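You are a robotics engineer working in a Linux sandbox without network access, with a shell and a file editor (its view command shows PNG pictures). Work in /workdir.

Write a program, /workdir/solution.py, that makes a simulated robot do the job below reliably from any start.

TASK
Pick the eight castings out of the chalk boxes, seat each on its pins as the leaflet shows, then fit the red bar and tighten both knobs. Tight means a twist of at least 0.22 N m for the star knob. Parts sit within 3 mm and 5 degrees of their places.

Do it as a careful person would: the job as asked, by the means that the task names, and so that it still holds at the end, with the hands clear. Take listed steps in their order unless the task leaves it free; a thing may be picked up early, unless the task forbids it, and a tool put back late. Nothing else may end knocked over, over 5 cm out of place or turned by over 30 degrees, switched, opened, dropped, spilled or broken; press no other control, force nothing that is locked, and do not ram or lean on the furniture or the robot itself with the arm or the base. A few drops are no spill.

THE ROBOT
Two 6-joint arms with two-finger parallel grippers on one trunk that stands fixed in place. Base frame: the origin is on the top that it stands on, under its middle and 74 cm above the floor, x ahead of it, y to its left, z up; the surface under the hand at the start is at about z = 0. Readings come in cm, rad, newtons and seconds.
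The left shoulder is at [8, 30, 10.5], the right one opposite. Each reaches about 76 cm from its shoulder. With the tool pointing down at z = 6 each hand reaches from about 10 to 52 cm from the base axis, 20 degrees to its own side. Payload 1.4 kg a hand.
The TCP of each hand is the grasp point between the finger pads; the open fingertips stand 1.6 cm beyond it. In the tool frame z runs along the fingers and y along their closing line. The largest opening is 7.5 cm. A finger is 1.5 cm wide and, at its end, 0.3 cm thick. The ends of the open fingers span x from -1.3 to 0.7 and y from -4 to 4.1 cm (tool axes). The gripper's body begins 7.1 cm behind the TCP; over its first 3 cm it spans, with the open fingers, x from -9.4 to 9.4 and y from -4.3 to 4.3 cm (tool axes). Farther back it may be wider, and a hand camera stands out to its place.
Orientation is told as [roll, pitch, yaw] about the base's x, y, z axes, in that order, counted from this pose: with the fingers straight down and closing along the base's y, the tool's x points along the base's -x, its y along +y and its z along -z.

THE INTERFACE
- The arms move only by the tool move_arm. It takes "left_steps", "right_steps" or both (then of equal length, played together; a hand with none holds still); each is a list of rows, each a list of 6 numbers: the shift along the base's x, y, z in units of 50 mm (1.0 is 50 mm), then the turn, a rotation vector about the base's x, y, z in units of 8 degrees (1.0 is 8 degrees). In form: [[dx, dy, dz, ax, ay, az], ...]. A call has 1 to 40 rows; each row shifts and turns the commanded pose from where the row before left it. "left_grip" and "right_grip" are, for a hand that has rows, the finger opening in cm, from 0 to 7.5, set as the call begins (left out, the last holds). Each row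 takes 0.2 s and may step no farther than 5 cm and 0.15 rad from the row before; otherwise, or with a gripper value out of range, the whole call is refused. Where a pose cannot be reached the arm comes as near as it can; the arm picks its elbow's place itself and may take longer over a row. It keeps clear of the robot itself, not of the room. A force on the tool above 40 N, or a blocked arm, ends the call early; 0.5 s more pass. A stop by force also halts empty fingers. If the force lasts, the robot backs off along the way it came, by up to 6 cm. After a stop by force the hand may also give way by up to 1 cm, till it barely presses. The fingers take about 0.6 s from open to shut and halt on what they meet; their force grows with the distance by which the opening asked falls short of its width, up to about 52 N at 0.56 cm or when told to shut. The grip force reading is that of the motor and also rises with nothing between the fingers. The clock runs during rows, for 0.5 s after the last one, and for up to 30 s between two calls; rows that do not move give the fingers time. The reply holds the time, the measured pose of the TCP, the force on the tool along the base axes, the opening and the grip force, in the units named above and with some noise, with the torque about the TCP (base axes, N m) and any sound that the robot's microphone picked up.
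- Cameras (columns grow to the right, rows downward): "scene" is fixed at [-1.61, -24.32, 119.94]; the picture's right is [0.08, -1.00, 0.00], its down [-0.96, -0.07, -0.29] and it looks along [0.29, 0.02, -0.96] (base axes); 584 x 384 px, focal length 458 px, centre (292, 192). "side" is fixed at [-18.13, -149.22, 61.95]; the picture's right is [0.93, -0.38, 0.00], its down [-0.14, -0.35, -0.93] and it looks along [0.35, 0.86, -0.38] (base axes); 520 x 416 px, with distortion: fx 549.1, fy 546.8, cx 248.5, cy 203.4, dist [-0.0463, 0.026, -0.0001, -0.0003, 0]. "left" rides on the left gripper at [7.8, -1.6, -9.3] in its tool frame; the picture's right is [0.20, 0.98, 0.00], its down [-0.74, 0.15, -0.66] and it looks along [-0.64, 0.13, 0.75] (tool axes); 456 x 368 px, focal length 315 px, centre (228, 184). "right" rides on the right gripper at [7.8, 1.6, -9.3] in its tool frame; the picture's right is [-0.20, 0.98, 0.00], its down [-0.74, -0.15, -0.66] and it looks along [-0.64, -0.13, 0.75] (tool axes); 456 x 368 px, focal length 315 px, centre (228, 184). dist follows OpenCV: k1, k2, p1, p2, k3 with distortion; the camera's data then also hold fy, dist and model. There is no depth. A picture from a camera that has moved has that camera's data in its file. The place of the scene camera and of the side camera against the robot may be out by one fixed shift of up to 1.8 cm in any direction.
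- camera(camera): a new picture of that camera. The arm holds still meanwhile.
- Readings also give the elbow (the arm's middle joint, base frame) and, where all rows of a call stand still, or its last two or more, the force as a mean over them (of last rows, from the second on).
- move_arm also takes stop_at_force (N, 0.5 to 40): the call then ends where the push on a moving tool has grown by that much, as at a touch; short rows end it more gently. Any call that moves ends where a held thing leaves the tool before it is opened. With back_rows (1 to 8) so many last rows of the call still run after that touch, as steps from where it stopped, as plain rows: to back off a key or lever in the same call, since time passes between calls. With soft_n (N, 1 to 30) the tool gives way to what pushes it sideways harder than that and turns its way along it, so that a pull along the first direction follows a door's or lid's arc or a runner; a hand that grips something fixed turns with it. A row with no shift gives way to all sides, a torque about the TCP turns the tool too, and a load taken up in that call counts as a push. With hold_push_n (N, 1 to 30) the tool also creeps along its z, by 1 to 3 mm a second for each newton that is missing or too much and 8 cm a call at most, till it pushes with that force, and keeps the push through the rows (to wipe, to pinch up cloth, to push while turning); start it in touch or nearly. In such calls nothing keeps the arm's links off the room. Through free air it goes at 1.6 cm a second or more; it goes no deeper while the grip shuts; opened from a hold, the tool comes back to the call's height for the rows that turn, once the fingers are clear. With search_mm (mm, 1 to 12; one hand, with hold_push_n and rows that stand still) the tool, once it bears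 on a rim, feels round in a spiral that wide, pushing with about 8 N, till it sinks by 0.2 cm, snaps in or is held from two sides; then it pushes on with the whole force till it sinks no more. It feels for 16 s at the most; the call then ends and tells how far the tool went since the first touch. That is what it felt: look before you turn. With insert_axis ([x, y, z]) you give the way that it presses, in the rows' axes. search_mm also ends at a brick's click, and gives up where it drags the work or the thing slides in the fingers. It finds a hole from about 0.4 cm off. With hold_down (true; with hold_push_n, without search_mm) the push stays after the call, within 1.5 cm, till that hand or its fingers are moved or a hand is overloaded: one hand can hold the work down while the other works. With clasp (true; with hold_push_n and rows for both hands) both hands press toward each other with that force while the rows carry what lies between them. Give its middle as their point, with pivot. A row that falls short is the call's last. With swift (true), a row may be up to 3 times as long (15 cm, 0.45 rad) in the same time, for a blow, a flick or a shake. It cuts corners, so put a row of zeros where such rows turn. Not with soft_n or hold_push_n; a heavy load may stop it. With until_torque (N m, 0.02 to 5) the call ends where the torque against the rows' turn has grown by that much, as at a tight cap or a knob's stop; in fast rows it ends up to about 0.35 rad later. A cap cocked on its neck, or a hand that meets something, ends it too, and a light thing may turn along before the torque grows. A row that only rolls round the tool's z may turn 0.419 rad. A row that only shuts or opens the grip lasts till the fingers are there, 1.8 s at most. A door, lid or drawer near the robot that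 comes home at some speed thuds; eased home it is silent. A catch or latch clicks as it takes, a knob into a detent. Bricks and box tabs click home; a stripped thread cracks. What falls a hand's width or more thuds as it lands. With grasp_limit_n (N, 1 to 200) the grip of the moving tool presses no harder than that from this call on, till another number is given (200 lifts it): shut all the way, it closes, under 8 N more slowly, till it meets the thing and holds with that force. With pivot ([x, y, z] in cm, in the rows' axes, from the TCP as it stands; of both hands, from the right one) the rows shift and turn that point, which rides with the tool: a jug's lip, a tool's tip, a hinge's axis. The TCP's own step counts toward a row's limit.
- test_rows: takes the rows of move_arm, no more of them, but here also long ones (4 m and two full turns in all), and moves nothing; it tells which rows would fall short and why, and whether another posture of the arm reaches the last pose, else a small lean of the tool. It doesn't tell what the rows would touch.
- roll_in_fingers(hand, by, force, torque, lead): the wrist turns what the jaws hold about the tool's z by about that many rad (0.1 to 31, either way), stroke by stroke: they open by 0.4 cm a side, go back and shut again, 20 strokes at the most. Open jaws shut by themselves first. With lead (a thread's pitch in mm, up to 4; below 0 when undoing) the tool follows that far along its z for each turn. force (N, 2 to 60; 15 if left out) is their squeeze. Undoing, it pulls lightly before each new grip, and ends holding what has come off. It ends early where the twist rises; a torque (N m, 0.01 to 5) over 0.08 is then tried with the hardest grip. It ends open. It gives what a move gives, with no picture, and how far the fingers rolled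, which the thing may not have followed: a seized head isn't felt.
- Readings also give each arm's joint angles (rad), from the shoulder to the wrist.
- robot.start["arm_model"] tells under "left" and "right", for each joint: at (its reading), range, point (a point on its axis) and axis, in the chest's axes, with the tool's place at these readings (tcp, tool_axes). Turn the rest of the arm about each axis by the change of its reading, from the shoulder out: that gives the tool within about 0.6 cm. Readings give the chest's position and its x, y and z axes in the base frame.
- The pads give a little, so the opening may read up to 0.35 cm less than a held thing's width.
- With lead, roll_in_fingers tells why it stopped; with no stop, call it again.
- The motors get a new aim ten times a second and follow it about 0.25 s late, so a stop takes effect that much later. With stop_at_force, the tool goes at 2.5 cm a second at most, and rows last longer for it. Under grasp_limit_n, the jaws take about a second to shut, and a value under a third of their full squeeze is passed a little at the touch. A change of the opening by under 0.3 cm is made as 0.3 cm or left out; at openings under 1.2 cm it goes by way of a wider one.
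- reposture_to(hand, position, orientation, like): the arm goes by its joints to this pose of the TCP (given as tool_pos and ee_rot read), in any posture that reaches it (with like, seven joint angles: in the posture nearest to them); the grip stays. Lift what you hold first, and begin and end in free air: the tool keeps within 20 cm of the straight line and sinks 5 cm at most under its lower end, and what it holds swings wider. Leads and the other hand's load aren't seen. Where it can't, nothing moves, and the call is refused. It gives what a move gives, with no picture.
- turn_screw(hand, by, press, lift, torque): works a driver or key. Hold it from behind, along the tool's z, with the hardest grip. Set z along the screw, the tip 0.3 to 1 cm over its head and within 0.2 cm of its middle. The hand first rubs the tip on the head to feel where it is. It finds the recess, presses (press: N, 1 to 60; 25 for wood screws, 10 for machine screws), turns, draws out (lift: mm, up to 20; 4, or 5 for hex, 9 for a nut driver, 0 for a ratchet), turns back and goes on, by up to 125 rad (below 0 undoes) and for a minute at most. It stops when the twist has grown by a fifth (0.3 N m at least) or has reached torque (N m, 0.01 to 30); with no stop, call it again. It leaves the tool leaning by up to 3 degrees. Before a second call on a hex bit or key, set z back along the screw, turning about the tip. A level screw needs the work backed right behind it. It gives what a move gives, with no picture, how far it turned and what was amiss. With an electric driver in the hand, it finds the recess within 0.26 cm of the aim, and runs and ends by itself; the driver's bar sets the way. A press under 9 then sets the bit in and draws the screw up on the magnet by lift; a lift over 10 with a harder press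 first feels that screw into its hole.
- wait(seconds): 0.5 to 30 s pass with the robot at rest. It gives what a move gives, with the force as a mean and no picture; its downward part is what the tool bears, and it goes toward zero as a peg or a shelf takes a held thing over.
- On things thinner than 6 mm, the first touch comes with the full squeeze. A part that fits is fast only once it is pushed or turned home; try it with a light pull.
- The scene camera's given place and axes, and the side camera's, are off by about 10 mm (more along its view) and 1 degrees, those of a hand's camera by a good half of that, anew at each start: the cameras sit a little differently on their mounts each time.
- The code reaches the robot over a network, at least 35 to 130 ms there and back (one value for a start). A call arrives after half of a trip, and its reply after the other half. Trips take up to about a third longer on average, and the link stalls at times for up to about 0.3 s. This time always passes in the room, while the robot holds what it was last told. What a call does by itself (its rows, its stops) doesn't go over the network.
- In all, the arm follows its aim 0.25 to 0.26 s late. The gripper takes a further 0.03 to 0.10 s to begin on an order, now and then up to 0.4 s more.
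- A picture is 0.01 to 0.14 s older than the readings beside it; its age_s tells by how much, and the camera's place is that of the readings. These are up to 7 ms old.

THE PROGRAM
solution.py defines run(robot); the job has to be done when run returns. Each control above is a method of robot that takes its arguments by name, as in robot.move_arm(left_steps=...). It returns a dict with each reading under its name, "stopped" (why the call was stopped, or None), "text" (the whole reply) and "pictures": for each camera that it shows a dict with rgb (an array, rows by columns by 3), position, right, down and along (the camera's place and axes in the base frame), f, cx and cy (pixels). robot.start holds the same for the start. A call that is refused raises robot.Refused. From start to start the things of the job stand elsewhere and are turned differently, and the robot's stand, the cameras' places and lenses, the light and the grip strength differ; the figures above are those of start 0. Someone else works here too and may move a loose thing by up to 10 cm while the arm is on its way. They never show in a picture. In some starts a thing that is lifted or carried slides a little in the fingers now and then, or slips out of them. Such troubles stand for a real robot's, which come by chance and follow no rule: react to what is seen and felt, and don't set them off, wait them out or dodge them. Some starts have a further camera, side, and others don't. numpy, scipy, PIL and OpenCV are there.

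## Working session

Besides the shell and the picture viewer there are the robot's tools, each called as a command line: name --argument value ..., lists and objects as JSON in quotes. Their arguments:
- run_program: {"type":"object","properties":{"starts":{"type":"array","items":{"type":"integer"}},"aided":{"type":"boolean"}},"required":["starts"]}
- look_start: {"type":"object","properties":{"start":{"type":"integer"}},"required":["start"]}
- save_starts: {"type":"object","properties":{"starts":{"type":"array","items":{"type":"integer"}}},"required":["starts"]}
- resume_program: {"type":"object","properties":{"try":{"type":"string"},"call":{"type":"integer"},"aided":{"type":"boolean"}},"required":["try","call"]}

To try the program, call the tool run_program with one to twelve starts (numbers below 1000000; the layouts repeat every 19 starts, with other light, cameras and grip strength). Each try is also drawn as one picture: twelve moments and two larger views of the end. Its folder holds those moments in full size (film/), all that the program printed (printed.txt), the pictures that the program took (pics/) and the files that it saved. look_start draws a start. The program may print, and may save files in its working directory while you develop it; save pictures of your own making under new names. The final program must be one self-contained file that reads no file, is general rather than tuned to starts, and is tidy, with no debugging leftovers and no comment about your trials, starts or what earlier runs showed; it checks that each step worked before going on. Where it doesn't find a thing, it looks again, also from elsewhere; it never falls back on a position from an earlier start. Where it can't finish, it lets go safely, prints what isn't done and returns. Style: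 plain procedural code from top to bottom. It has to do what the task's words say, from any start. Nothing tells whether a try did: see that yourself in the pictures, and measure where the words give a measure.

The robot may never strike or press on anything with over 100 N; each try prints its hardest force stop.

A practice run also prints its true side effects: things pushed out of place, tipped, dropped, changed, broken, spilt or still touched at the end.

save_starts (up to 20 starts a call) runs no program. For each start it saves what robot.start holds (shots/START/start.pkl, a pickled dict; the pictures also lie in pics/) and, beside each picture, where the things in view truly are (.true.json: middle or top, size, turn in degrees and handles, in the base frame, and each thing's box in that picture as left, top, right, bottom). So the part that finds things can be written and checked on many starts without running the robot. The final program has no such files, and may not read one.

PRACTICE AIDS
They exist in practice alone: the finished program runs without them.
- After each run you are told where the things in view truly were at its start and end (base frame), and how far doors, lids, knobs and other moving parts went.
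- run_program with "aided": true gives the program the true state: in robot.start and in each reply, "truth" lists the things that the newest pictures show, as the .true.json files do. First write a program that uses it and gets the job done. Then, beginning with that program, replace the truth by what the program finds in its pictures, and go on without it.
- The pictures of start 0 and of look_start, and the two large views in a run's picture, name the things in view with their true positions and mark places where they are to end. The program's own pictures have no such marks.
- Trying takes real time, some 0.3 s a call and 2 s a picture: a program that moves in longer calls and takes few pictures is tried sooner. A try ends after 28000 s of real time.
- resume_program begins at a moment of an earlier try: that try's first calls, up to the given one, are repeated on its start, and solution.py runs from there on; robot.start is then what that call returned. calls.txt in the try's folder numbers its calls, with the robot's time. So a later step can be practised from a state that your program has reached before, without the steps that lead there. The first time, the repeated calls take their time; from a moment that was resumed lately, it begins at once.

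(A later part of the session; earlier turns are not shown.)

View /workdir/v/m0.png

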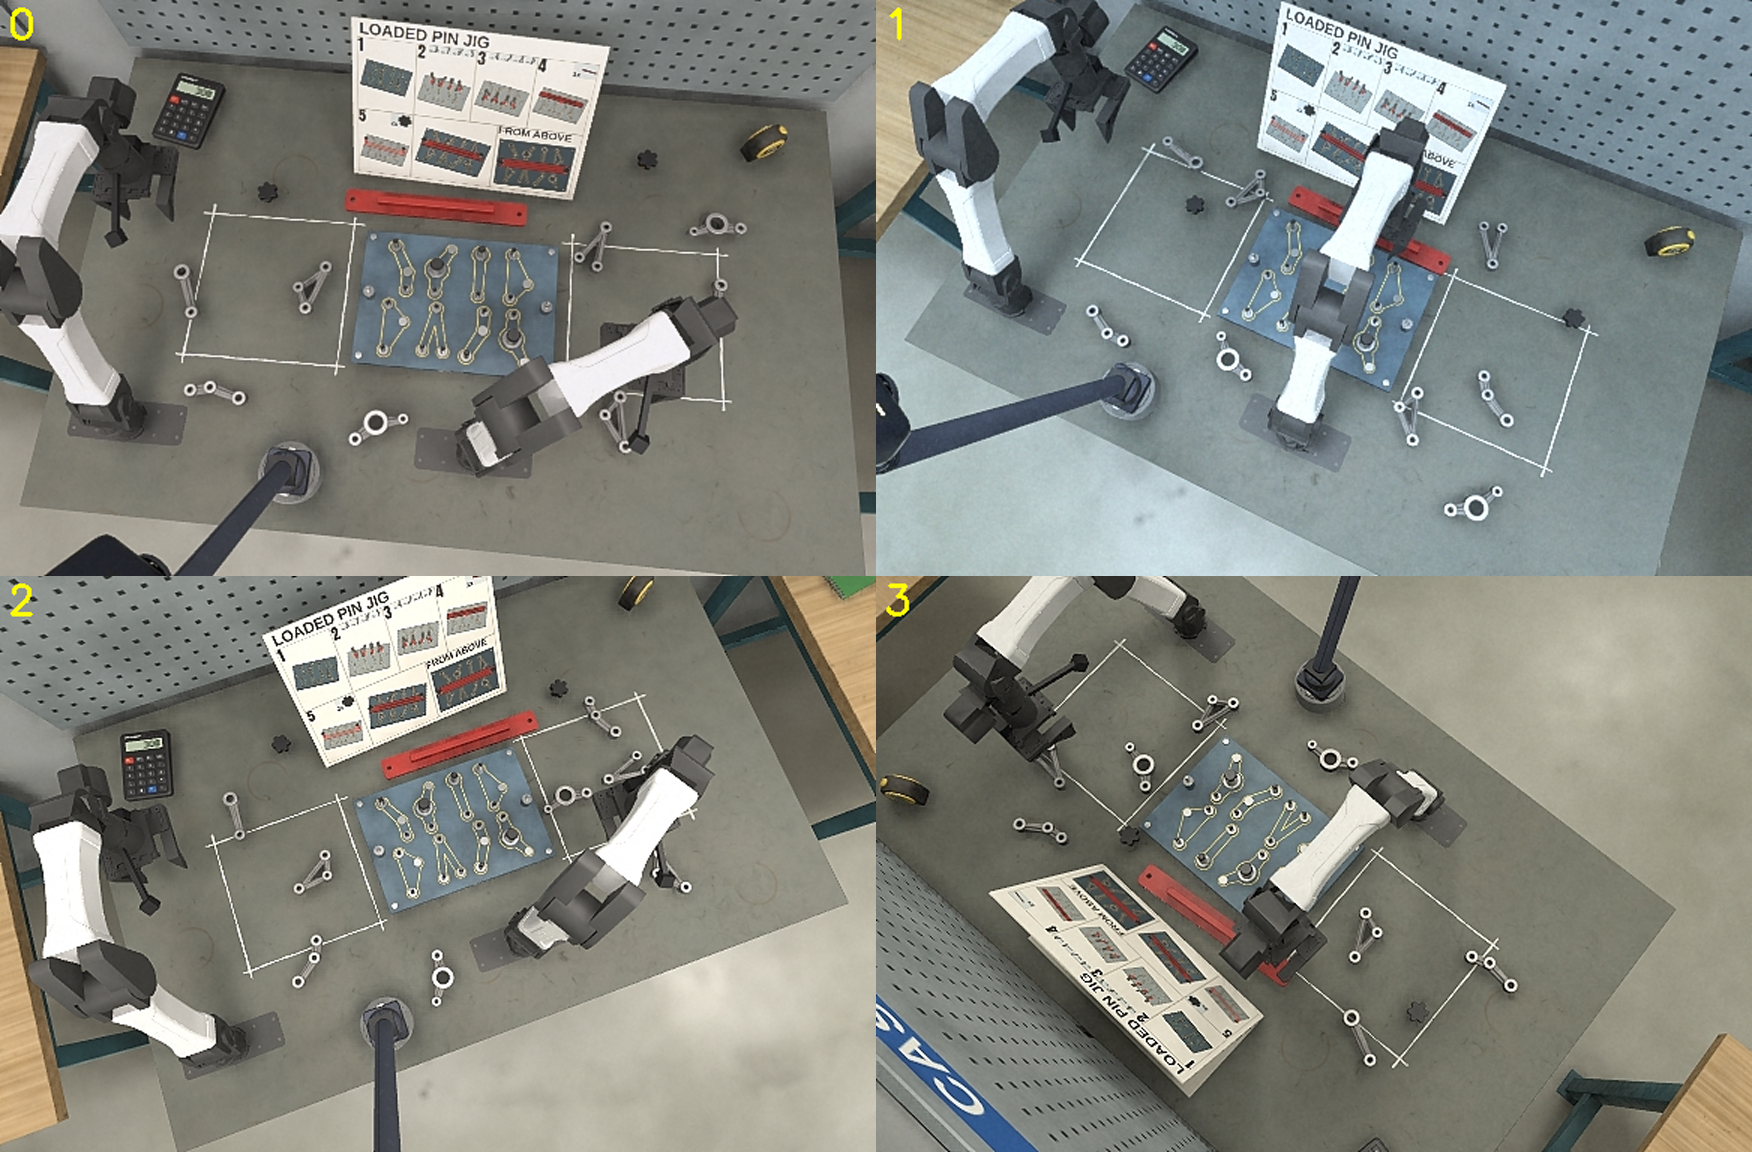

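View /workdir/v/m1.png

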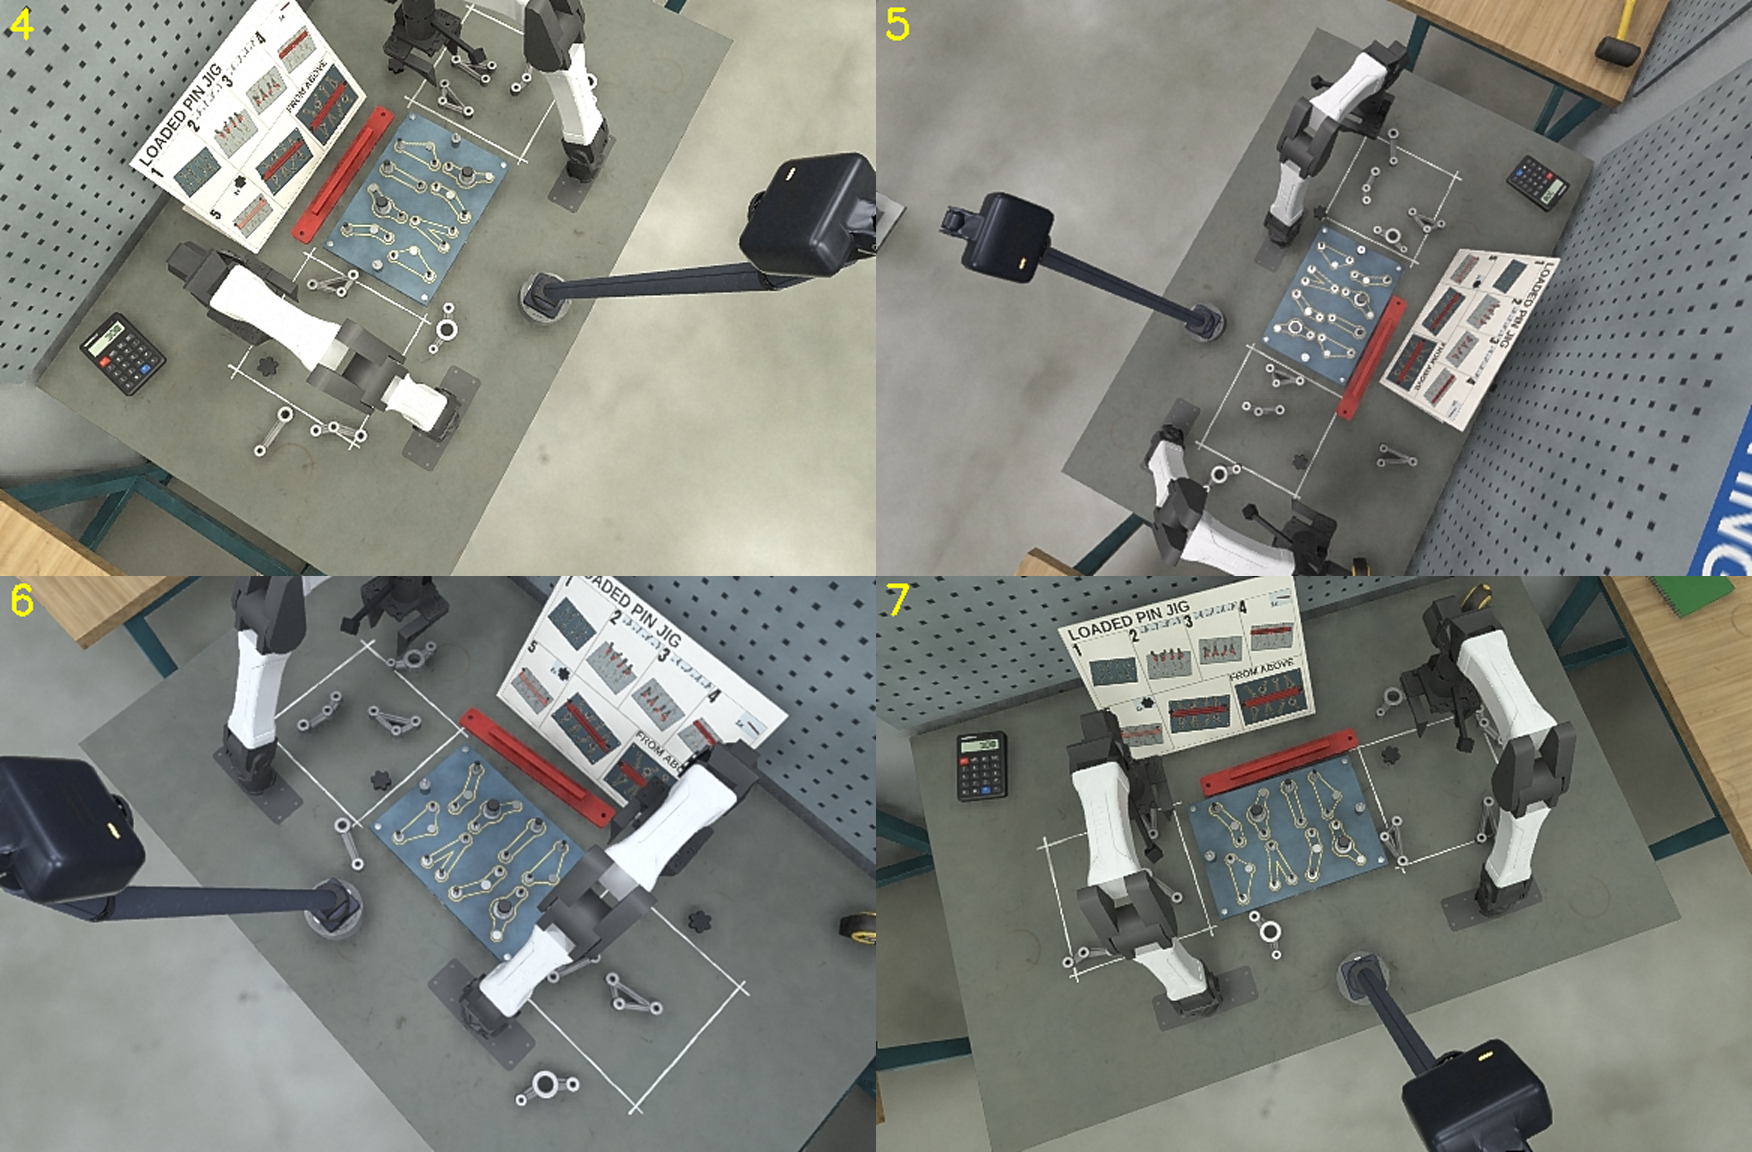

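View /workdir/v/m2.png

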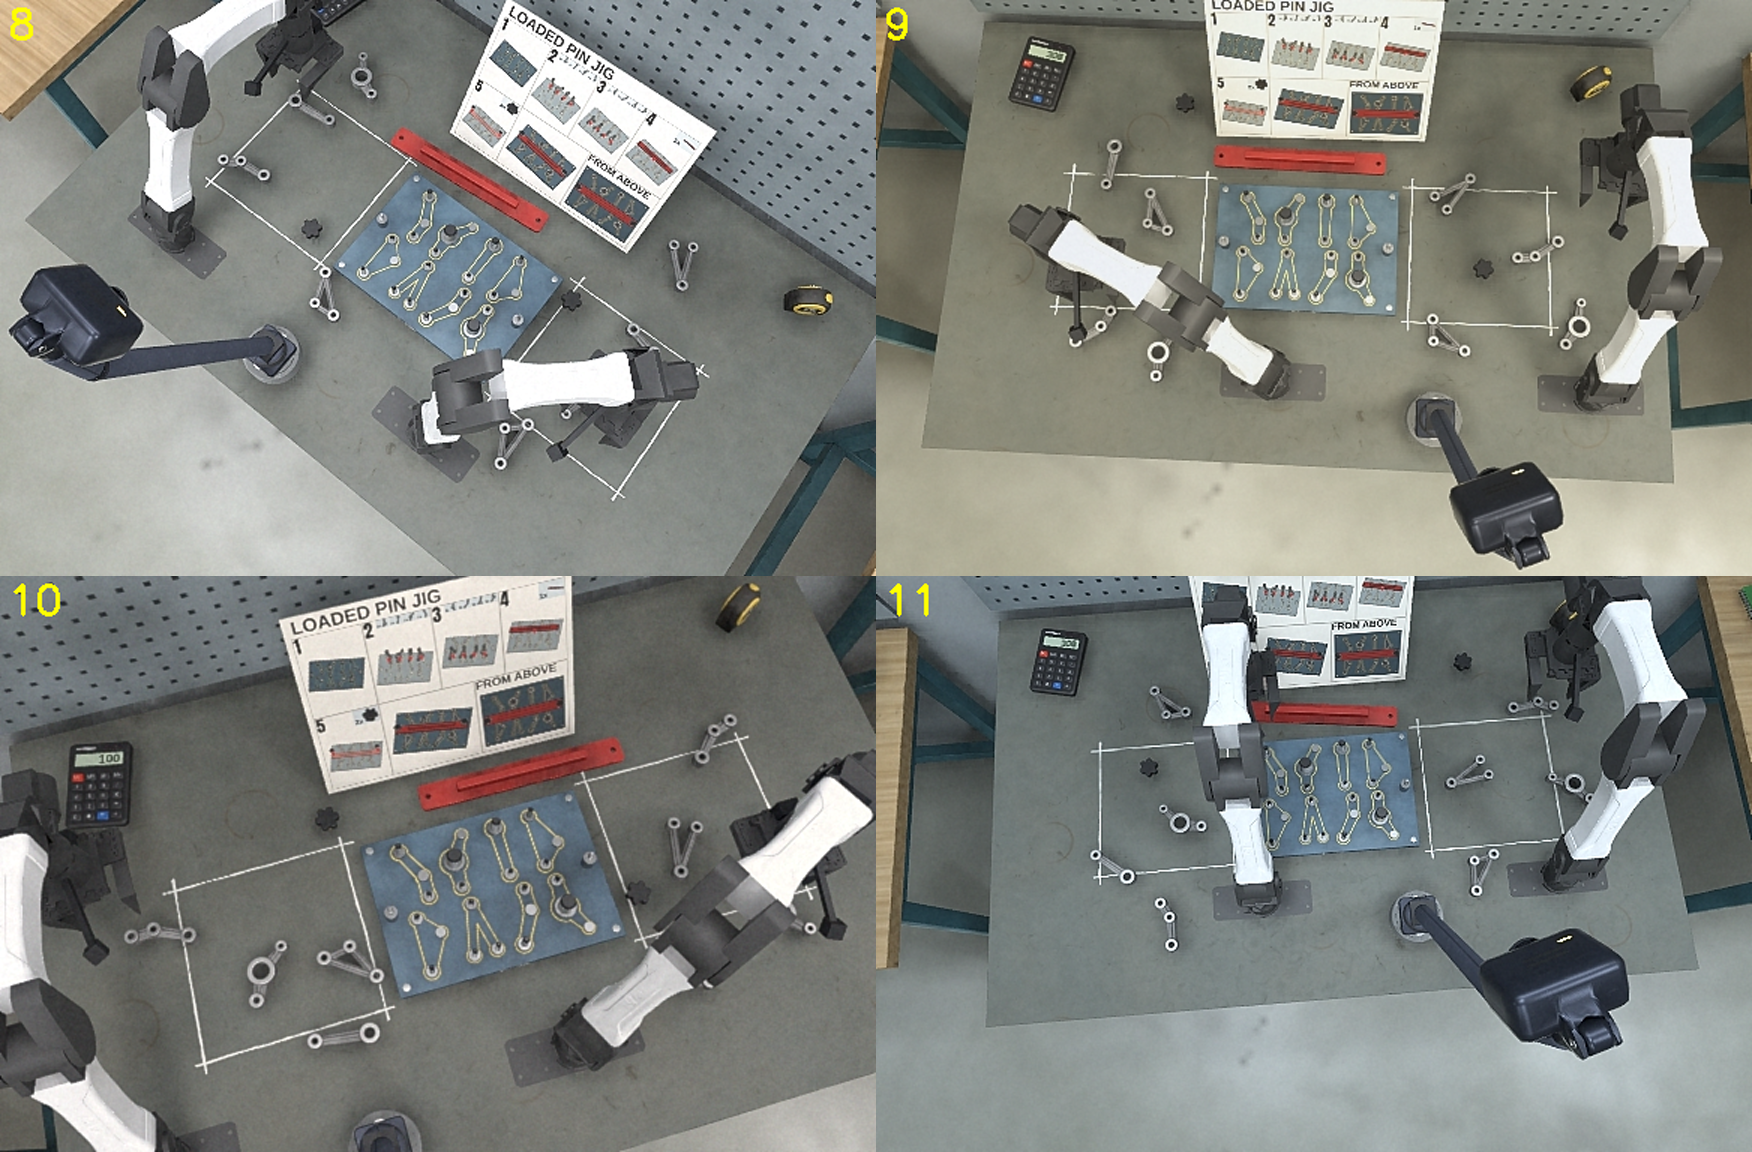

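```bash
cd /workdir; cat > truth.py <<'E'
import json,glob
def things(s):
    out=[]
    for c in ['scene','side','left','right']:
        try: t=json.load(open(f'shots/{s}/pics/000_{c}.true.json'))['things']
        except FileNotFoundError: continue
        for x in t:
            if not any(o['name']==x['name'] and o['centre']==x['centre'] for o in out): out.append(x)
    return out
E
python3 -c "
from truth import *
ab={'left-hand steering arm':'Ls','right-hand steering arm':'Rs','left-hand hub carrier':'Lh','right-hand hub carrier':'Rh','left-hand caliper bracket':'Lc','right-hand caliper bracket':'Rc','drop link':'dl','wishbone':'wb','keeper bar':'bar','star knob':'k'}
for s in range(19):
    T=things(s)
    print(s,' '.join(f\"{ab.get(t['name'],t['name'][:5])}({t['centre'][0]:.0f},{t['centre'][1]:.0f},{t['yaw']:.0f})\" for t in sorted(T,key=lambda t:-t['centre'][1]) ), set(t['tilt'] for t in T))
"
```

```text
0 calcu(66,31,-102) dl(30,24,-66) Rs(12,15,-167) k(50,12,14) Lc(33,2,-108) Rh(9,-13,-136) bar(50,-19,-90) wb(45,-50,66) Rc(13,-53,97) k(63,-59,2) Ls(36,-71,-126) Lh(51,-72,-7) {0}
1 calcu(66,31,-102) dl(48,15,165) Rs(9,10,0) k(38,7,147) Lc(45,-2,72) Rh(13,-14,-16) pin j(65,-19,-91) bar(48,-26,-93) Rc(17,-47,106) wb(54,-50,-71) Ls(26,-60,120) Lh(8,-63,-151) k(46,-69,44) {0}
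2 calcu(66,31,-102) dl(49,16,-91) Rs(16,11,66) Lc(32,4,34) k(61,3,85) Rh(5,-12,85) bar(49,-33,-90) Lh(30,-49,-12) k(53,-56,111) Rc(8,-62,105) wb(31,-63,-173) Ls(44,-63,89) {0}
3 Rs(23,60,21) k(37,55,3) dl(48,50,154) Lc(33,39,-64) bar(49,16,-85) pin j(65,13,-92) Rh(10,11,-149) k(47,-7,49) Rc(18,-13,-105) Lh(36,-16,138) Ls(57,-21,-175) wb(47,-29,161) tape (68,-46,-60) {0, 1}
4 calcu(66,51,-102) dl(32,48,177) Rs(22,42,131) k(40,39,107) Lc(38,19,-46) Rh(14,15,26) pin j(65,-0,-91) bar(49,-3,-91) Rc(38,-29,68) k(52,-30,-66) wb(38,-39,96) Ls(27,-43,166) Lh(15,-47,-141) {0}
5 dl(22,66,27) Rs(21,54,28) Lc(39,51,94) Rh(32,43,-84) k(12,40,-178) bar(42,12,-90) Rc(25,-4,-85) wb(60,-7,107) Ls(24,-12,-86) k(38,-19,-25) Lh(22,-32,134) tape (64,-36,-60) {0, 1}
6 calcu(62,46,-102) Rs(24,32,110) Rh(45,28,87) Lc(32,20,31) k(22,13,-172) dl(10,8,-21) bar(46,-5,-84) pin j(61,-10,-90) Ls(42,-34,105) wb(23,-35,-96) k(44,-45,-82) Rc(25,-46,-169) Lh(5,-46,46) tape (64,-66,-60) {0, 1}
7 calcu(66,61,-102) Rs(21,49,-165) k(48,39,92) dl(30,32,-53) Lc(45,30,106) Rh(14,15,118) pin j(66,11,-92) bar(48,1,-89) Rc(24,-15,78) k(41,-21,118) Lh(53,-27,3) wb(22,-35,70) Ls(41,-44,86) tape (68,-51,-60) {0, 1}
8 calcu(66,41,-102) Rs(24,29,-146) dl(42,27,6) Rh(54,23,-24) k(23,10,77) Lc(14,0,-40) bar(50,-6,95) k(42,-36,104) Rc(14,-42,91) wb(60,-49,-59) Lh(28,-49,50) Ls(43,-52,-41) {0}
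9 Rs(15,65,63) dl(47,65,-96) Lc(37,56,-62) Rh(10,51,-91) k(61,51,-176) bar(50,27,-90) Rc(15,-2,137) wb(45,-4,43) k(29,-9,-42) Ls(34,-20,-173) Lh(19,-27,-127) tape (68,-31,-60) {0, 1}
10 calcu(66,31,-102) Rs(39,25,-177) Rh(29,11,-111) dl(16,2,173) Lc(27,-2,145) k(50,-3,-148) bar(50,-36,-91) k(25,-46,-97) Rc(11,-48,141) wb(30,-56,-117) Lh(17,-67,99) Ls(46,-68,18) {0}
11 dl(15,60,142) k(35,52,114) Rs(2,49,121) Lc(49,48,-40) Rh(24,45,-14) pin j(61,17,-90) bar(45,16,-97) Rc(9,-14,58) wb(28,-14,-159) k(54,-16,-138) Ls(43,-30,-19) Lh(24,-36,-52) tape (64,-41,-60) {0, 1}
12 dl(24,63,-92) Rs(6,60,-163) k(55,55,172) Lc(41,54,-38) Rh(17,44,-55) bar(49,24,-99) Rc(13,9,172) wb(50,-2,175) k(25,-4,104) Ls(50,-16,-56) Lh(16,-20,-141) tape (68,-31,-60) {0, 1}
13 dl(31,65,108) Rs(11,54,62) Lc(48,41,49) Rh(19,40,177) k(29,40,-80) bar(48,15,-91) pin j(64,12,-85) Rc(35,-9,2) wb(15,-16,-138) k(28,-24,90) Ls(46,-26,28) Lh(27,-34,-24) tape (68,-41,-60) {0, 1}
14 calcu(66,31,-102) dl(41,16,-170) Rs(20,8,-54) k(42,-0,-8) Rh(27,-5,-85) Lc(11,-6,-24) bar(49,-26,-98) Rc(16,-36,6) k(28,-48,127) wb(44,-53,-63) Lh(24,-61,83) Ls(39,-69,42) {0}
15 calcu(66,51,-102) dl(56,28,-74) Rs(28,26,-37) Lc(41,24,48) Rh(14,14,129) k(41,14,39) pin j(66,-8,-88) bar(50,-8,88) Rc(21,-31,100) Ls(41,-33,175) k(62,-34,11) wb(25,-47,99) Lh(53,-48,-72) {0}
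16 Rs(17,71,109) Lc(32,59,-49) Rh(15,48,25) dl(1,48,96) k(35,41,-147) bar(46,26,-92) pin j(61,19,-93) Rc(13,-0,-92) k(42,-11,101) Lh(23,-15,-71) Ls(37,-24,-163) wb(22,-29,56) tape (64,-36,-60) {0, 1}
17 Rs(30,78,-55) k(40,58,138) Rh(25,58,-168) Lc(51,58,-74) dl(-1,51,26) bar(44,30,-90) pin j(61,30,-93) Rc(14,6,-159) wb(36,4,-64) k(52,2,167) Lh(20,-10,-49) Ls(41,-14,-111) tape (64,-26,-60) {0, 1}
18 calcu(66,41,-102) Rs(30,35,-77) Lc(22,19,-92) dl(40,18,11) k(33,14,-107) Rh(13,0,42) bar(48,-9,-92) pin j(66,-17,-87) Rc(30,-38,-58) wb(45,-40,90) Lh(16,-43,-94) k(56,-50,143) Ls(26,-55,108) {0}
```

look_start --start 10

```text
time_s: 0.0
left_tool_pos: [40.03, 29.26, 11.48]
left_ee_rot: [-0.022, -0.005, 0.005]
left_wrist_force: [0.6, 0.2, 0.2]
left_torque: [-0.03, -0.02, -0.04]
left_finger_gap: 7.49
left_grasp_force: 0.2
left_joint angles: [0.009, 0.435, 0.0, 1.333, 1.368, 1.548, 0.016]
left_elbow: [19.1, 29.89, 34.41]
right_tool_pos: [18.69, -62.89, 11.56]
right_ee_rot: [0.009, 0.009, -0.022]
right_wrist_force: [-0.1, -0.5, -0.7]
right_torque: [0.0, -0.01, -0.03]
right_finger_gap: 7.49
right_grasp_force: 0.1
right_joint angles: [-1.091, 0.396, 0.0, 1.386, 1.37, 1.574, -1.068]
right_elbow: [11.59, -40.81, 34.91]
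chest position: [0.0, -0.01, 10.49]
chest axes: [[1.0, 0.0, 0.0], [0.0, 1.0, 0.0], [0.0, 0.0, 1.0]]
pictures: runs/002_start10/pics/000_scene.png, runs/002_start10/pics/000_right.png, runs/002_start10/pics/000_left.png, runs/002_start10/pics/000_side.png
```

```bash
cd /workdir; ls -R runs/002_start10; python3 -c "
import cv2
im=cv2.imread('runs/002_start10/pics/000_scene.png')
cv2.imwrite('v/a.png',cv2.resize(im,None,fx=2.5,fy=2.5,interpolation=cv2.INTER_CUBIC))"; cat shots/3/pics/000_scene.true.json | tr '}' '\n' | grep -i "pin j"
```

```text
runs/002_start10:
pics

runs/002_start10/pics:
000_left.json
000_left.png
000_right.json
000_right.png
000_scene.json
000_scene.png
000_side.json
000_side.png
, {"name": "pin jig leaflet", "centre": [64.6, 12.6, 13.3], "size": [42.0, 19.3, 26.5], "yaw": -92.0, "tilt": 0, "foot_top_z": [0.0, 26.5], "box": [75, 192, 259, 347]
```

View /workdir/v/a.png

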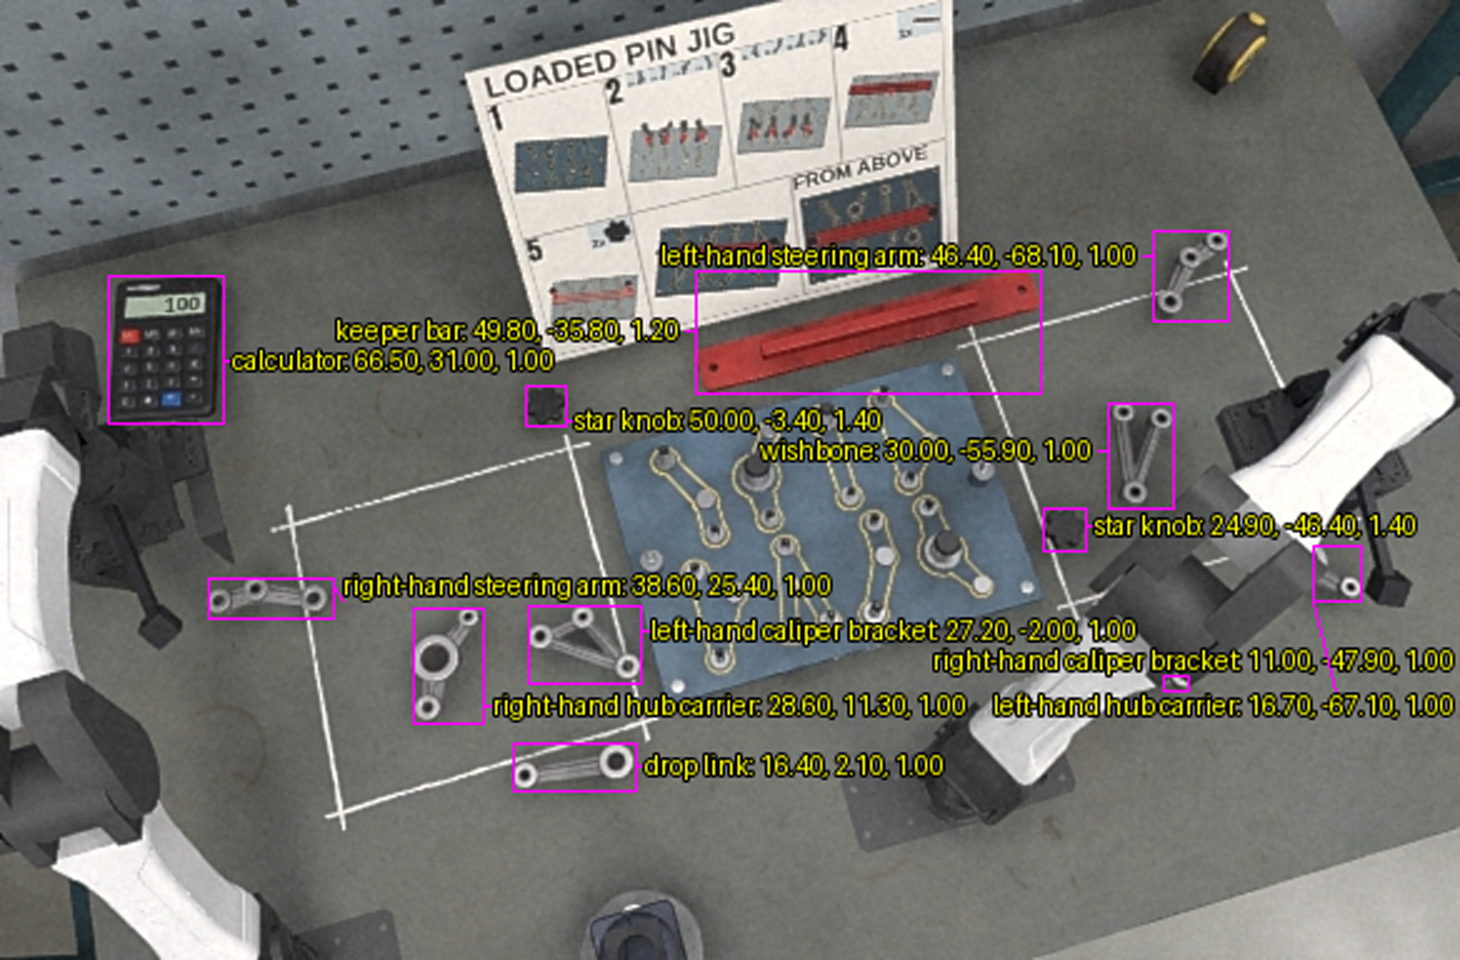

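```bash
cd /workdir
cat > kin.py <<'E'
import numpy as np
from scipy.spatial.transform import Rotation as Rot
DOWN=np.diag([-1.,1.,-1.])
J=[0,1,3,4,5,6]
def rotv(v):
    v=np.asarray(v,float); a=np.linalg.norm(v)
    if a<1e-12: return np.eye(3)
    k=v/a; K=np.array([[0,-k[2],k[1]],[k[2],0,-k[0]],[-k[1],k[0],0]])
    return np.eye(3)+np.sin(a)*K+(1-np.cos(a))*K@K
def logr(R): return Rot.from_matrix(R).as_rotvec()
def pose(R,p):
    T=np.eye(4); T[:3,:3]=R; T[:3,3]=p; return T
def ortho(R):
    u,s,vt=np.linalg.svd(R); return u@vt
def arm_model(start,h):
    m=start['arm_model'][h]; c=np.array([0,0,10.5])
    ax=np.array(m['axis'])[J]; ax/=np.linalg.norm(ax,axis=1)[:,None]
    return dict(at=np.array(m['at'])[J],rng=np.array(m['range'])[J],pt=np.array(m['point'])[J]+c,ax=ax,
       T=pose(ortho(np.array(m['tool_axes']).T),np.array(m['tcp'])+c))
def fk(m,q,full=False):
    R=np.eye(3); t=np.zeros(3); P=[];A=[]
    for i in range(6):
        P.append(R@m['pt'][i]+t); A.append(R@m['ax'][i])
        r=rotv(m['ax'][i]*(q[i]-m['at'][i]))
        t=t+R@(m['pt'][i]-r@m['pt'][i]); R=R@r
    T=pose(R,t)@m['T']
    return (T,np.array(P),np.array(A)) if full else T
def ik(m,T,q):
    q=np.array(q,float)
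    for it in range(40):
        C,P,A=fk(m,q,True)
        e=np.r_[T[:3,3]-C[:3,3],20*logr(T[:3,:3]@C[:3,:3].T)]
        if np.abs(e).max()<1e-3: break
        Jm=np.vstack([np.cross(A,C[:3,3]-P).T,20*A.T])
        d=np.linalg.solve(Jm.T@Jm+0.3*np.eye(6),Jm.T@e)
        q=np.clip(q+d*min(1,0.5/np.abs(d).max()),m['rng'][:,0],m['rng'][:,1])
    return q,np.linalg.norm(e)
def tool(r,h):
    return pose(Rot.from_euler('xyz',r[h+'_ee_rot']).as_matrix()@DOWN,r[h+'_tool_pos'])
def joints(r,h): return np.array(r[h+'_joint angles'])[J]
def campose(p):
    return pose(ortho(np.array([p['right'],p['down'],p['along']]).T),p['position'])
E
python3 -c "
from kin import *
import pickle
np.set_printoptions(precision=3,suppress=True,linewidth=150)
for s in [0,1,5]:
  d=pickle.load(open(f'shots/{s}/start.pkl','rb'))
  for h in ['left','right']:
    m=arm_model(d,h)
    print(s,h,'cam in tool',(np.linalg.inv(tool(d,h))@campose(d['pictures'][h]))[:3].ravel())
    T,P,A=fk(m,[0,0,np.pi/2,np.pi/2,np.pi/2,0],True)
    if s==0: print(T,P,A,sep='\n')
m=arm_model(d,'right')
for z in [1,4,8,12,16,20]:
  row=[]
  for lean in [0,10,20,30,45]:
   for yaw in [0,90]:
    ok=[]
    for r in range(4,80):
        R=rotv([0,-np.radians(lean),0])@rotv([0,0,np.radians(yaw)])@DOWN
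        q,e=ik(m,pose(R,[6+r,-30,z]),[0,.4,1.3,1.3,1.57,0])
        if e<.01: ok.append(r)
    row.append(f'l{lean}y{yaw}:{ok[0] if ok else 0}-{ok[-1] if ok else 0}')
  print(z,row)
"

```

```text
0 left cam in tool [ 0.205 -0.738 -0.643  7.696  0.979  0.154  0.135 -1.522 -0.001 -0.657  0.754 -9.361]
[[-1.    -0.     0.    28.102]
 [-0.     1.    -0.    30.006]
 [-0.    -0.    -1.    18.874]
 [ 0.     0.     0.     1.   ]]
[[ 6.    30.     6.41 ]
 [ 8.    29.994 10.5  ]
 [ 8.    29.997 36.902]
 [32.502 30.001 42.903]
 [36.444 29.998 35.51 ]
 [32.499 30.003 31.973]]
[[ 0.  0. -1.]
 [-0.  1.  0.]
 [-0.  1. -0.]
 [-0.  1. -0.]
 [ 1.  0.  0.]
 [-0.  0.  1.]]
0 right cam in tool [-0.201 -0.738 -0.644  7.732  0.98  -0.152 -0.132  1.498  0.    -0.657  0.754 -9.317]
[[ -1.     -0.      0.     28.098]
 [ -0.      1.      0.    -29.995]
 [ -0.      0.     -1.     18.873]
 [  0.      0.      0.      1.   ]]
[[  6.    -30.      6.41 ]
 [  7.995 -29.996  10.5  ]
 [  7.999 -30.003  36.902]
 [ 32.496 -29.999  42.904]
 [ 36.453 -29.995  35.502]
 [ 32.502 -29.993  31.981]]
[[ 0.  0.  1.]
 [-0.  1.  0.]
 [-0.  1.  0.]
 [-0.  1. -0.]
 [-1. -0. -0.]
 [ 0.  0. -1.]]
1 left cam in tool [ 0.204 -0.739 -0.643  7.741  0.979  0.154  0.134 -1.519 -0.    -0.656  0.754 -9.407]
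1 right cam in tool [-0.204 -0.738 -0.643  7.692  0.979 -0.154 -0.135  1.558  0.    -0.657  0.754 -9.306]
5 left cam in tool [ 0.203 -0.738 -0.644  7.746  0.979  0.153  0.134 -1.674 -0.    -0.657  0.754 -9.355]
5 right cam in tool [-0.203 -0.738 -0.643  7.839  0.979 -0.153 -0.134  1.621  0.    -0.657  0.754 -9.312]
1 ['l0y0:4-46', 'l0y90:4-51', 'l10y0:4-51', 'l10y90:4-55', 'l20y0:4-55', 'l20y90:4-60', 'l30y0:6-60', 'l30y90:4-64', 'l45y0:13-66', 'l45y90:4-69']
4 ['l0y0:4-45', 'l0y90:4-49', 'l10y0:4-50', 'l10y90:4-54', 'l20y0:4-54', 'l20y90:4-59', 'l30y0:4-59', 'l30y90:4-63', 'l45y0:12-65', 'l45y90:4-69']
8 ['l0y0:4-43', 'l0y90:5-47', 'l10y0:4-48', 'l10y90:5-53', 'l20y0:4-53', 'l20y90:7-57', 'l30y0:4-57', 'l30y90:9-62', 'l45y0:9-64', 'l45y90:12-68']
12 ['l0y0:6-39', 'l0y90:9-43', 'l10y0:5-45', 'l10y90:8-50', 'l20y0:5-50', 'l20y90:9-55', 'l30y0:4-55', 'l30y90:10-60', 'l45y0:4-62', 'l45y90:13-67']
16 ['l0y0:13-32', 'l0y90:16-36', 'l10y0:9-41', 'l10y90:12-46', 'l20y0:7-48', 'l20y90:11-53', 'l30y0:6-53', 'l30y90:11-58', 'l45y0:4-60', 'l45y90:13-65']
20 ['l0y0:0-0', 'l0y90:0-0', 'l10y0:16-34', 'l10y90:18-40', 'l20y0:11-44', 'l20y90:14-49', 'l30y0:8-50', 'l30y90:13-55', 'l45y0:5-58', 'l45y90:14-63']
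```

```bash
cd /workdir; cat > solution.py <<'E'
import sys,os,pickle,time
print(os.getcwd(),os.listdir('.'))
import numpy as np
exec(open('/workdir/kin.py').read())
np.set_printoptions(precision=3,suppress=True,linewidth=150)
def run(robot):
    log=[]
    h='right'
    m=arm_model(robot.start,h)
    st={'r':robot.start,'cmd':tool(robot.start,h)}
    def go(T,grip=None,hold=2):
        C=st['cmd']
        d=T[:3,3]-C[:3,3]; w=logr(T[:3,:3]@C[:3,:3].T)
        n=int(max(1,np.ceil(np.linalg.norm(d)/3),np.ceil(np.linalg.norm(w)/.12)))
        rows=[list(np.r_[d/n/5,np.degrees(w)/n/8])]*n+[[0]*6]*hold
        kw={h+'_steps':rows}
        if grip is not None: kw[h+'_grip']=grip
        t=time.time()
        r=robot.move_arm(**kw)
        st['r']=r; st['cmd']=T
        M=tool(r,h)
        print('go',T[:3,3],'err',M[:3,3]-T[:3,3],np.degrees(logr(M[:3,:3]@T[:3,:3].T)),'fk',fk(m,joints(r,h))[:3,3]-M[:3,3],r['stopped'],r[h+'_wrist_force'],list(r['pictures']),r['time_s'],round(time.time()-t,2))
        return r
    def P(x,y,z,yaw=0,lean=0):
        az=np.arctan2(y+30,x-6)
        return pose(rotv(np.radians(lean)*np.array([np.sin(az),-np.cos(az),0]))@rotv([0,0,np.radians(yaw)])@DOWN,[x,y,z])
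    r=go(st['cmd'],hold=2); print(r['text'])
    r=go(st['cmd'],hold=2)
    r=robot.camera(camera='scene'); print(r['text'], list(r)); log.append(r)
    go(P(30,-45,14,0))
    for a in [(30,-24,14,0),(36,-24,14,0),(42,-24,13,0,10),(30,-14,14,0),(30,-34,14,0),(38,-34,12,0),(38,-14,12,0),(26,-24,9,0),(33,-24,9,0),(40,-24,9,0),(40,-16,9,0),(33,-16,9,0),(26,-16,9,0),(26,-32,9,0),(33,-32,9,0),(40,-32,9,0),
              (38,-32,10,45),(30,-32,10,90),(30,-24,10,90),(30,-16,10,90),(38,-16,10,90),(38,-24,10,90),(38,-10,10,90),(30,-10,10,90),(30,-16,12,45),(30,-16,12,-45),(30,-16,12,-90),(30,-24,10,-90),(30,-32,10,-90),(38,-32,10,-90),(38,-40,10,-90),(38,-24,10,-90),(38,-24,12,0),(44,-24,16,0,40),(44,-34,16,0,40),(44,-28,20,0,60)]:
        go(P(*a))
        t=time.time(); r=robot.camera(camera=h); r['cmd']=st['cmd']; log.append(r)
    print(time.time()-t)
    pickle.dump((robot.start,log),open('log.pkl','wb'))
E
```

```text
(no output)
```

run_program --starts '[10]'

```text
start 10: the program ran to its end; ended at 77 s after 76 calls; force stops 0; side effects: none; picture: runs/003_start10/film.png
truly, at the start (base frame, cm): left-hand steering arm middle [46.4, -68.1, 1.0], turned 18.0 degrees; right-hand hub carrier middle [28.6, 11.3, 1.0], turned -111.0 degrees; drop link middle [16.4, 2.1, 1.0], turned 173.0 degrees; right-hand caliper bracket middle [11.0, -47.9, 1.0], turned 141.0 degrees; left-hand caliper bracket middle [27.2, -2.0, 1.0], turned 145.0 degrees; wishbone middle [30.0, -55.9, 1.0], turned -117.0 degrees; right-hand steering arm middle [38.6, 25.4, 1.0], turned -177.0 degrees; left-hand hub carrier middle [16.7, -67.1, 1.0], turned 99.0 degrees; keeper bar middle [49.8, -35.8, 1.2], turned -91.0 degrees; star knob middle [50.0, -3.4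, 1.4], turned -148.0 degrees; star knob middle [24.9, -46.4, 1.4], turned -97.0 degrees; calculator middle [66.5, 31.0, 1.0], turned -102.0 degrees
truly, at the end (base frame, cm): left-hand steering arm middle [46.4, -68.1, 1.0], turned 18.0 degrees; right-hand hub carrier middle [28.6, 11.3, 1.0], turned -111.0 degrees; drop link middle [16.4, 2.1, 1.0], turned 173.0 degrees; right-hand caliper bracket middle [11.0, -47.9, 1.0], turned 141.0 degrees; left-hand caliper bracket middle [27.2, -2.0, 1.0], turned 145.0 degrees; wishbone middle [30.0, -55.9, 1.0], turned -117.0 degrees; right-hand steering arm middle [38.6, 25.4, 1.0], turned -177.0 degrees; left-hand hub carrier middle [16.7, -67.1, 1.0], turned 99.0 degrees; keeper bar middle [49.8, -35.8, 1.2], turned -91.0 degrees; star knob middle [50.0, -3.4, 1.4], turned -148.0 degrees; star knob middle [24.9, -46.4, 1.4], turned -97.0 degrees; pin jig leaflet middle [64.3, -25.7, 13.3], turned -91.0 degrees; calculator middle [66.5, 31.0, 1.0], turned -102.0 degrees
] fk [-0.026 -0.008 -0.022] None [4.2, 0.4, 0.5] [] 37.0 2.95
go [ 30. -32.  10.] err [ 0.05 -0.18  0.  ] [-0.161  0.976 -1.308] fk [ 0.018 -0.004  0.012] None [4.0, -0.7, 1.1] [] 39.5 2.7
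go [ 30. -24.  10.] err [-1.   -0.47 -0.28] [-0.408  1.43   0.58 ] fk [ 0.013 -0.017  0.007] None [-2.3, -1.4, -1.3] [] 41.1 2.0
go [ 30. -16.  10.] err [-0.59 -0.59 -0.07] [-0.234  0.973  0.583] fk [-0.025 -0.003  0.004] None [-2.4, -3.2, -1.5] [] 42.7 1.93
go [ 38. -16.  10.] err [0.   0.1  0.17] [ 1.025 -1.095 -0.686] fk [-0.019  0.014 -0.008] None [-4.3, -2.3, -1.5] [] 44.3 1.64
go [ 38. -24.  10.] err [-0.07  0.1  -0.44] [-0.39   1.378 -0.91 ] fk [-0.007 -0.01   0.015] None [3.4, 1.4, 1.5] [] 45.9 1.94
go [ 38. -10.  10.] err [-0.17  0.16  0.29] [ 1.325 -1.022  0.802] fk [ 0.033 -0.036 -0.004] None [-4.4, -3.3, -2.2] [] 47.9 2.34
go [ 30. -10.  10.] err [-0.31  0.03 -0.46] [-0.81   1.6    0.573] fk [ 0.02   0.04  -0.015] None [2.9, 3.1, 0.4] [] 49.5 1.83
go [ 30. -16.  12.] err [ 0.75  0.65 -0.37] [ 0.778 -0.68   1.295] fk [ 0.016 -0.029 -0.001] None [3.8, 2.4, 1.4] [] 51.9 2.74
go [ 30. -16.  12.] err [ 0.41  0.44 -0.29] [0.24  0.246 1.398] fk [ 0.015 -0.013  0.004] None [3.9, 2.0, 1.1] [] 55.7 4.9
go [ 30. -16.  12.] err [ 0.52  0.27 -0.11] [0.229 0.002 1.077] fk [-0.005 -0.005  0.003] None [3.2, 0.3, 0.7] [] 58.1 2.63
go [ 30. -24.  10.] err [-0.07  0.14  0.01] [-0.223  1.834 -0.359] fk [-0.031  0.003  0.005] None [3.5, 1.2, 1.4] [] 59.8 2.05
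go [ 30. -32.  10.] err [-0.72  0.21  0.08] [ 0.01   1.604 -0.699] fk [-0.042  0.009 -0.046] None [-1.4, 0.9, -0.4] [] 61.4 1.83
go [ 38. -32.  10.] err [-0.76 -0.27  0.  ] [-0.117  0.687  0.389] fk [ 0.006 -0.017  0.014] None [-4.3, -0.1, -1.2] [] 63.0 1.93
go [ 38. -40.  10.] err [-0.37  0.    0.  ] [-0.575 -0.225 -0.813] fk [ 0.013 -0.021  0.015] None [-4.3, 1.5, -2.0] [] 64.6 1.78
go [ 38. -24.  10.] err [-0.01  0.01 -0.54] [-0.126  1.603  0.789] fk [-0.023 -0.011 -0.04 ] None [4.6, -0.1, 1.1] [] 66.8 2.56
go [ 38. -24.  12.] err [ 0.02 -0.14  0.07] [ 0.269 -1.493 -1.371] fk [0.002 0.014 0.006] None [-4.7, -2.2, -2.4] [] 70.6 4.47
go [ 44. -24.  16.] err [ 0.01  0.19 -0.45] [-0.044  1.833 -0.761] fk [ 0.034 -0.013 -0.02 ] None [4.4, 0.5, 2.1] [] 73.0 2.83
go [ 44. -34.  16.] err [ 0.09  0.17 -0.58] [ 0.926  1.77  -0.35 ] fk [-0.001  0.031 -0.042] None [3.1, 0.3, 1.7] [] 74.8 2.12
go [ 44. -28.  20.] err [-0.05 -0.41 -0.44] [-0.965  1.573 -0.032] fk [0.03  0.034 0.072] None [3.2, 0.2, 2.2] [] 76.6 2.04
0.8866996765136719
```

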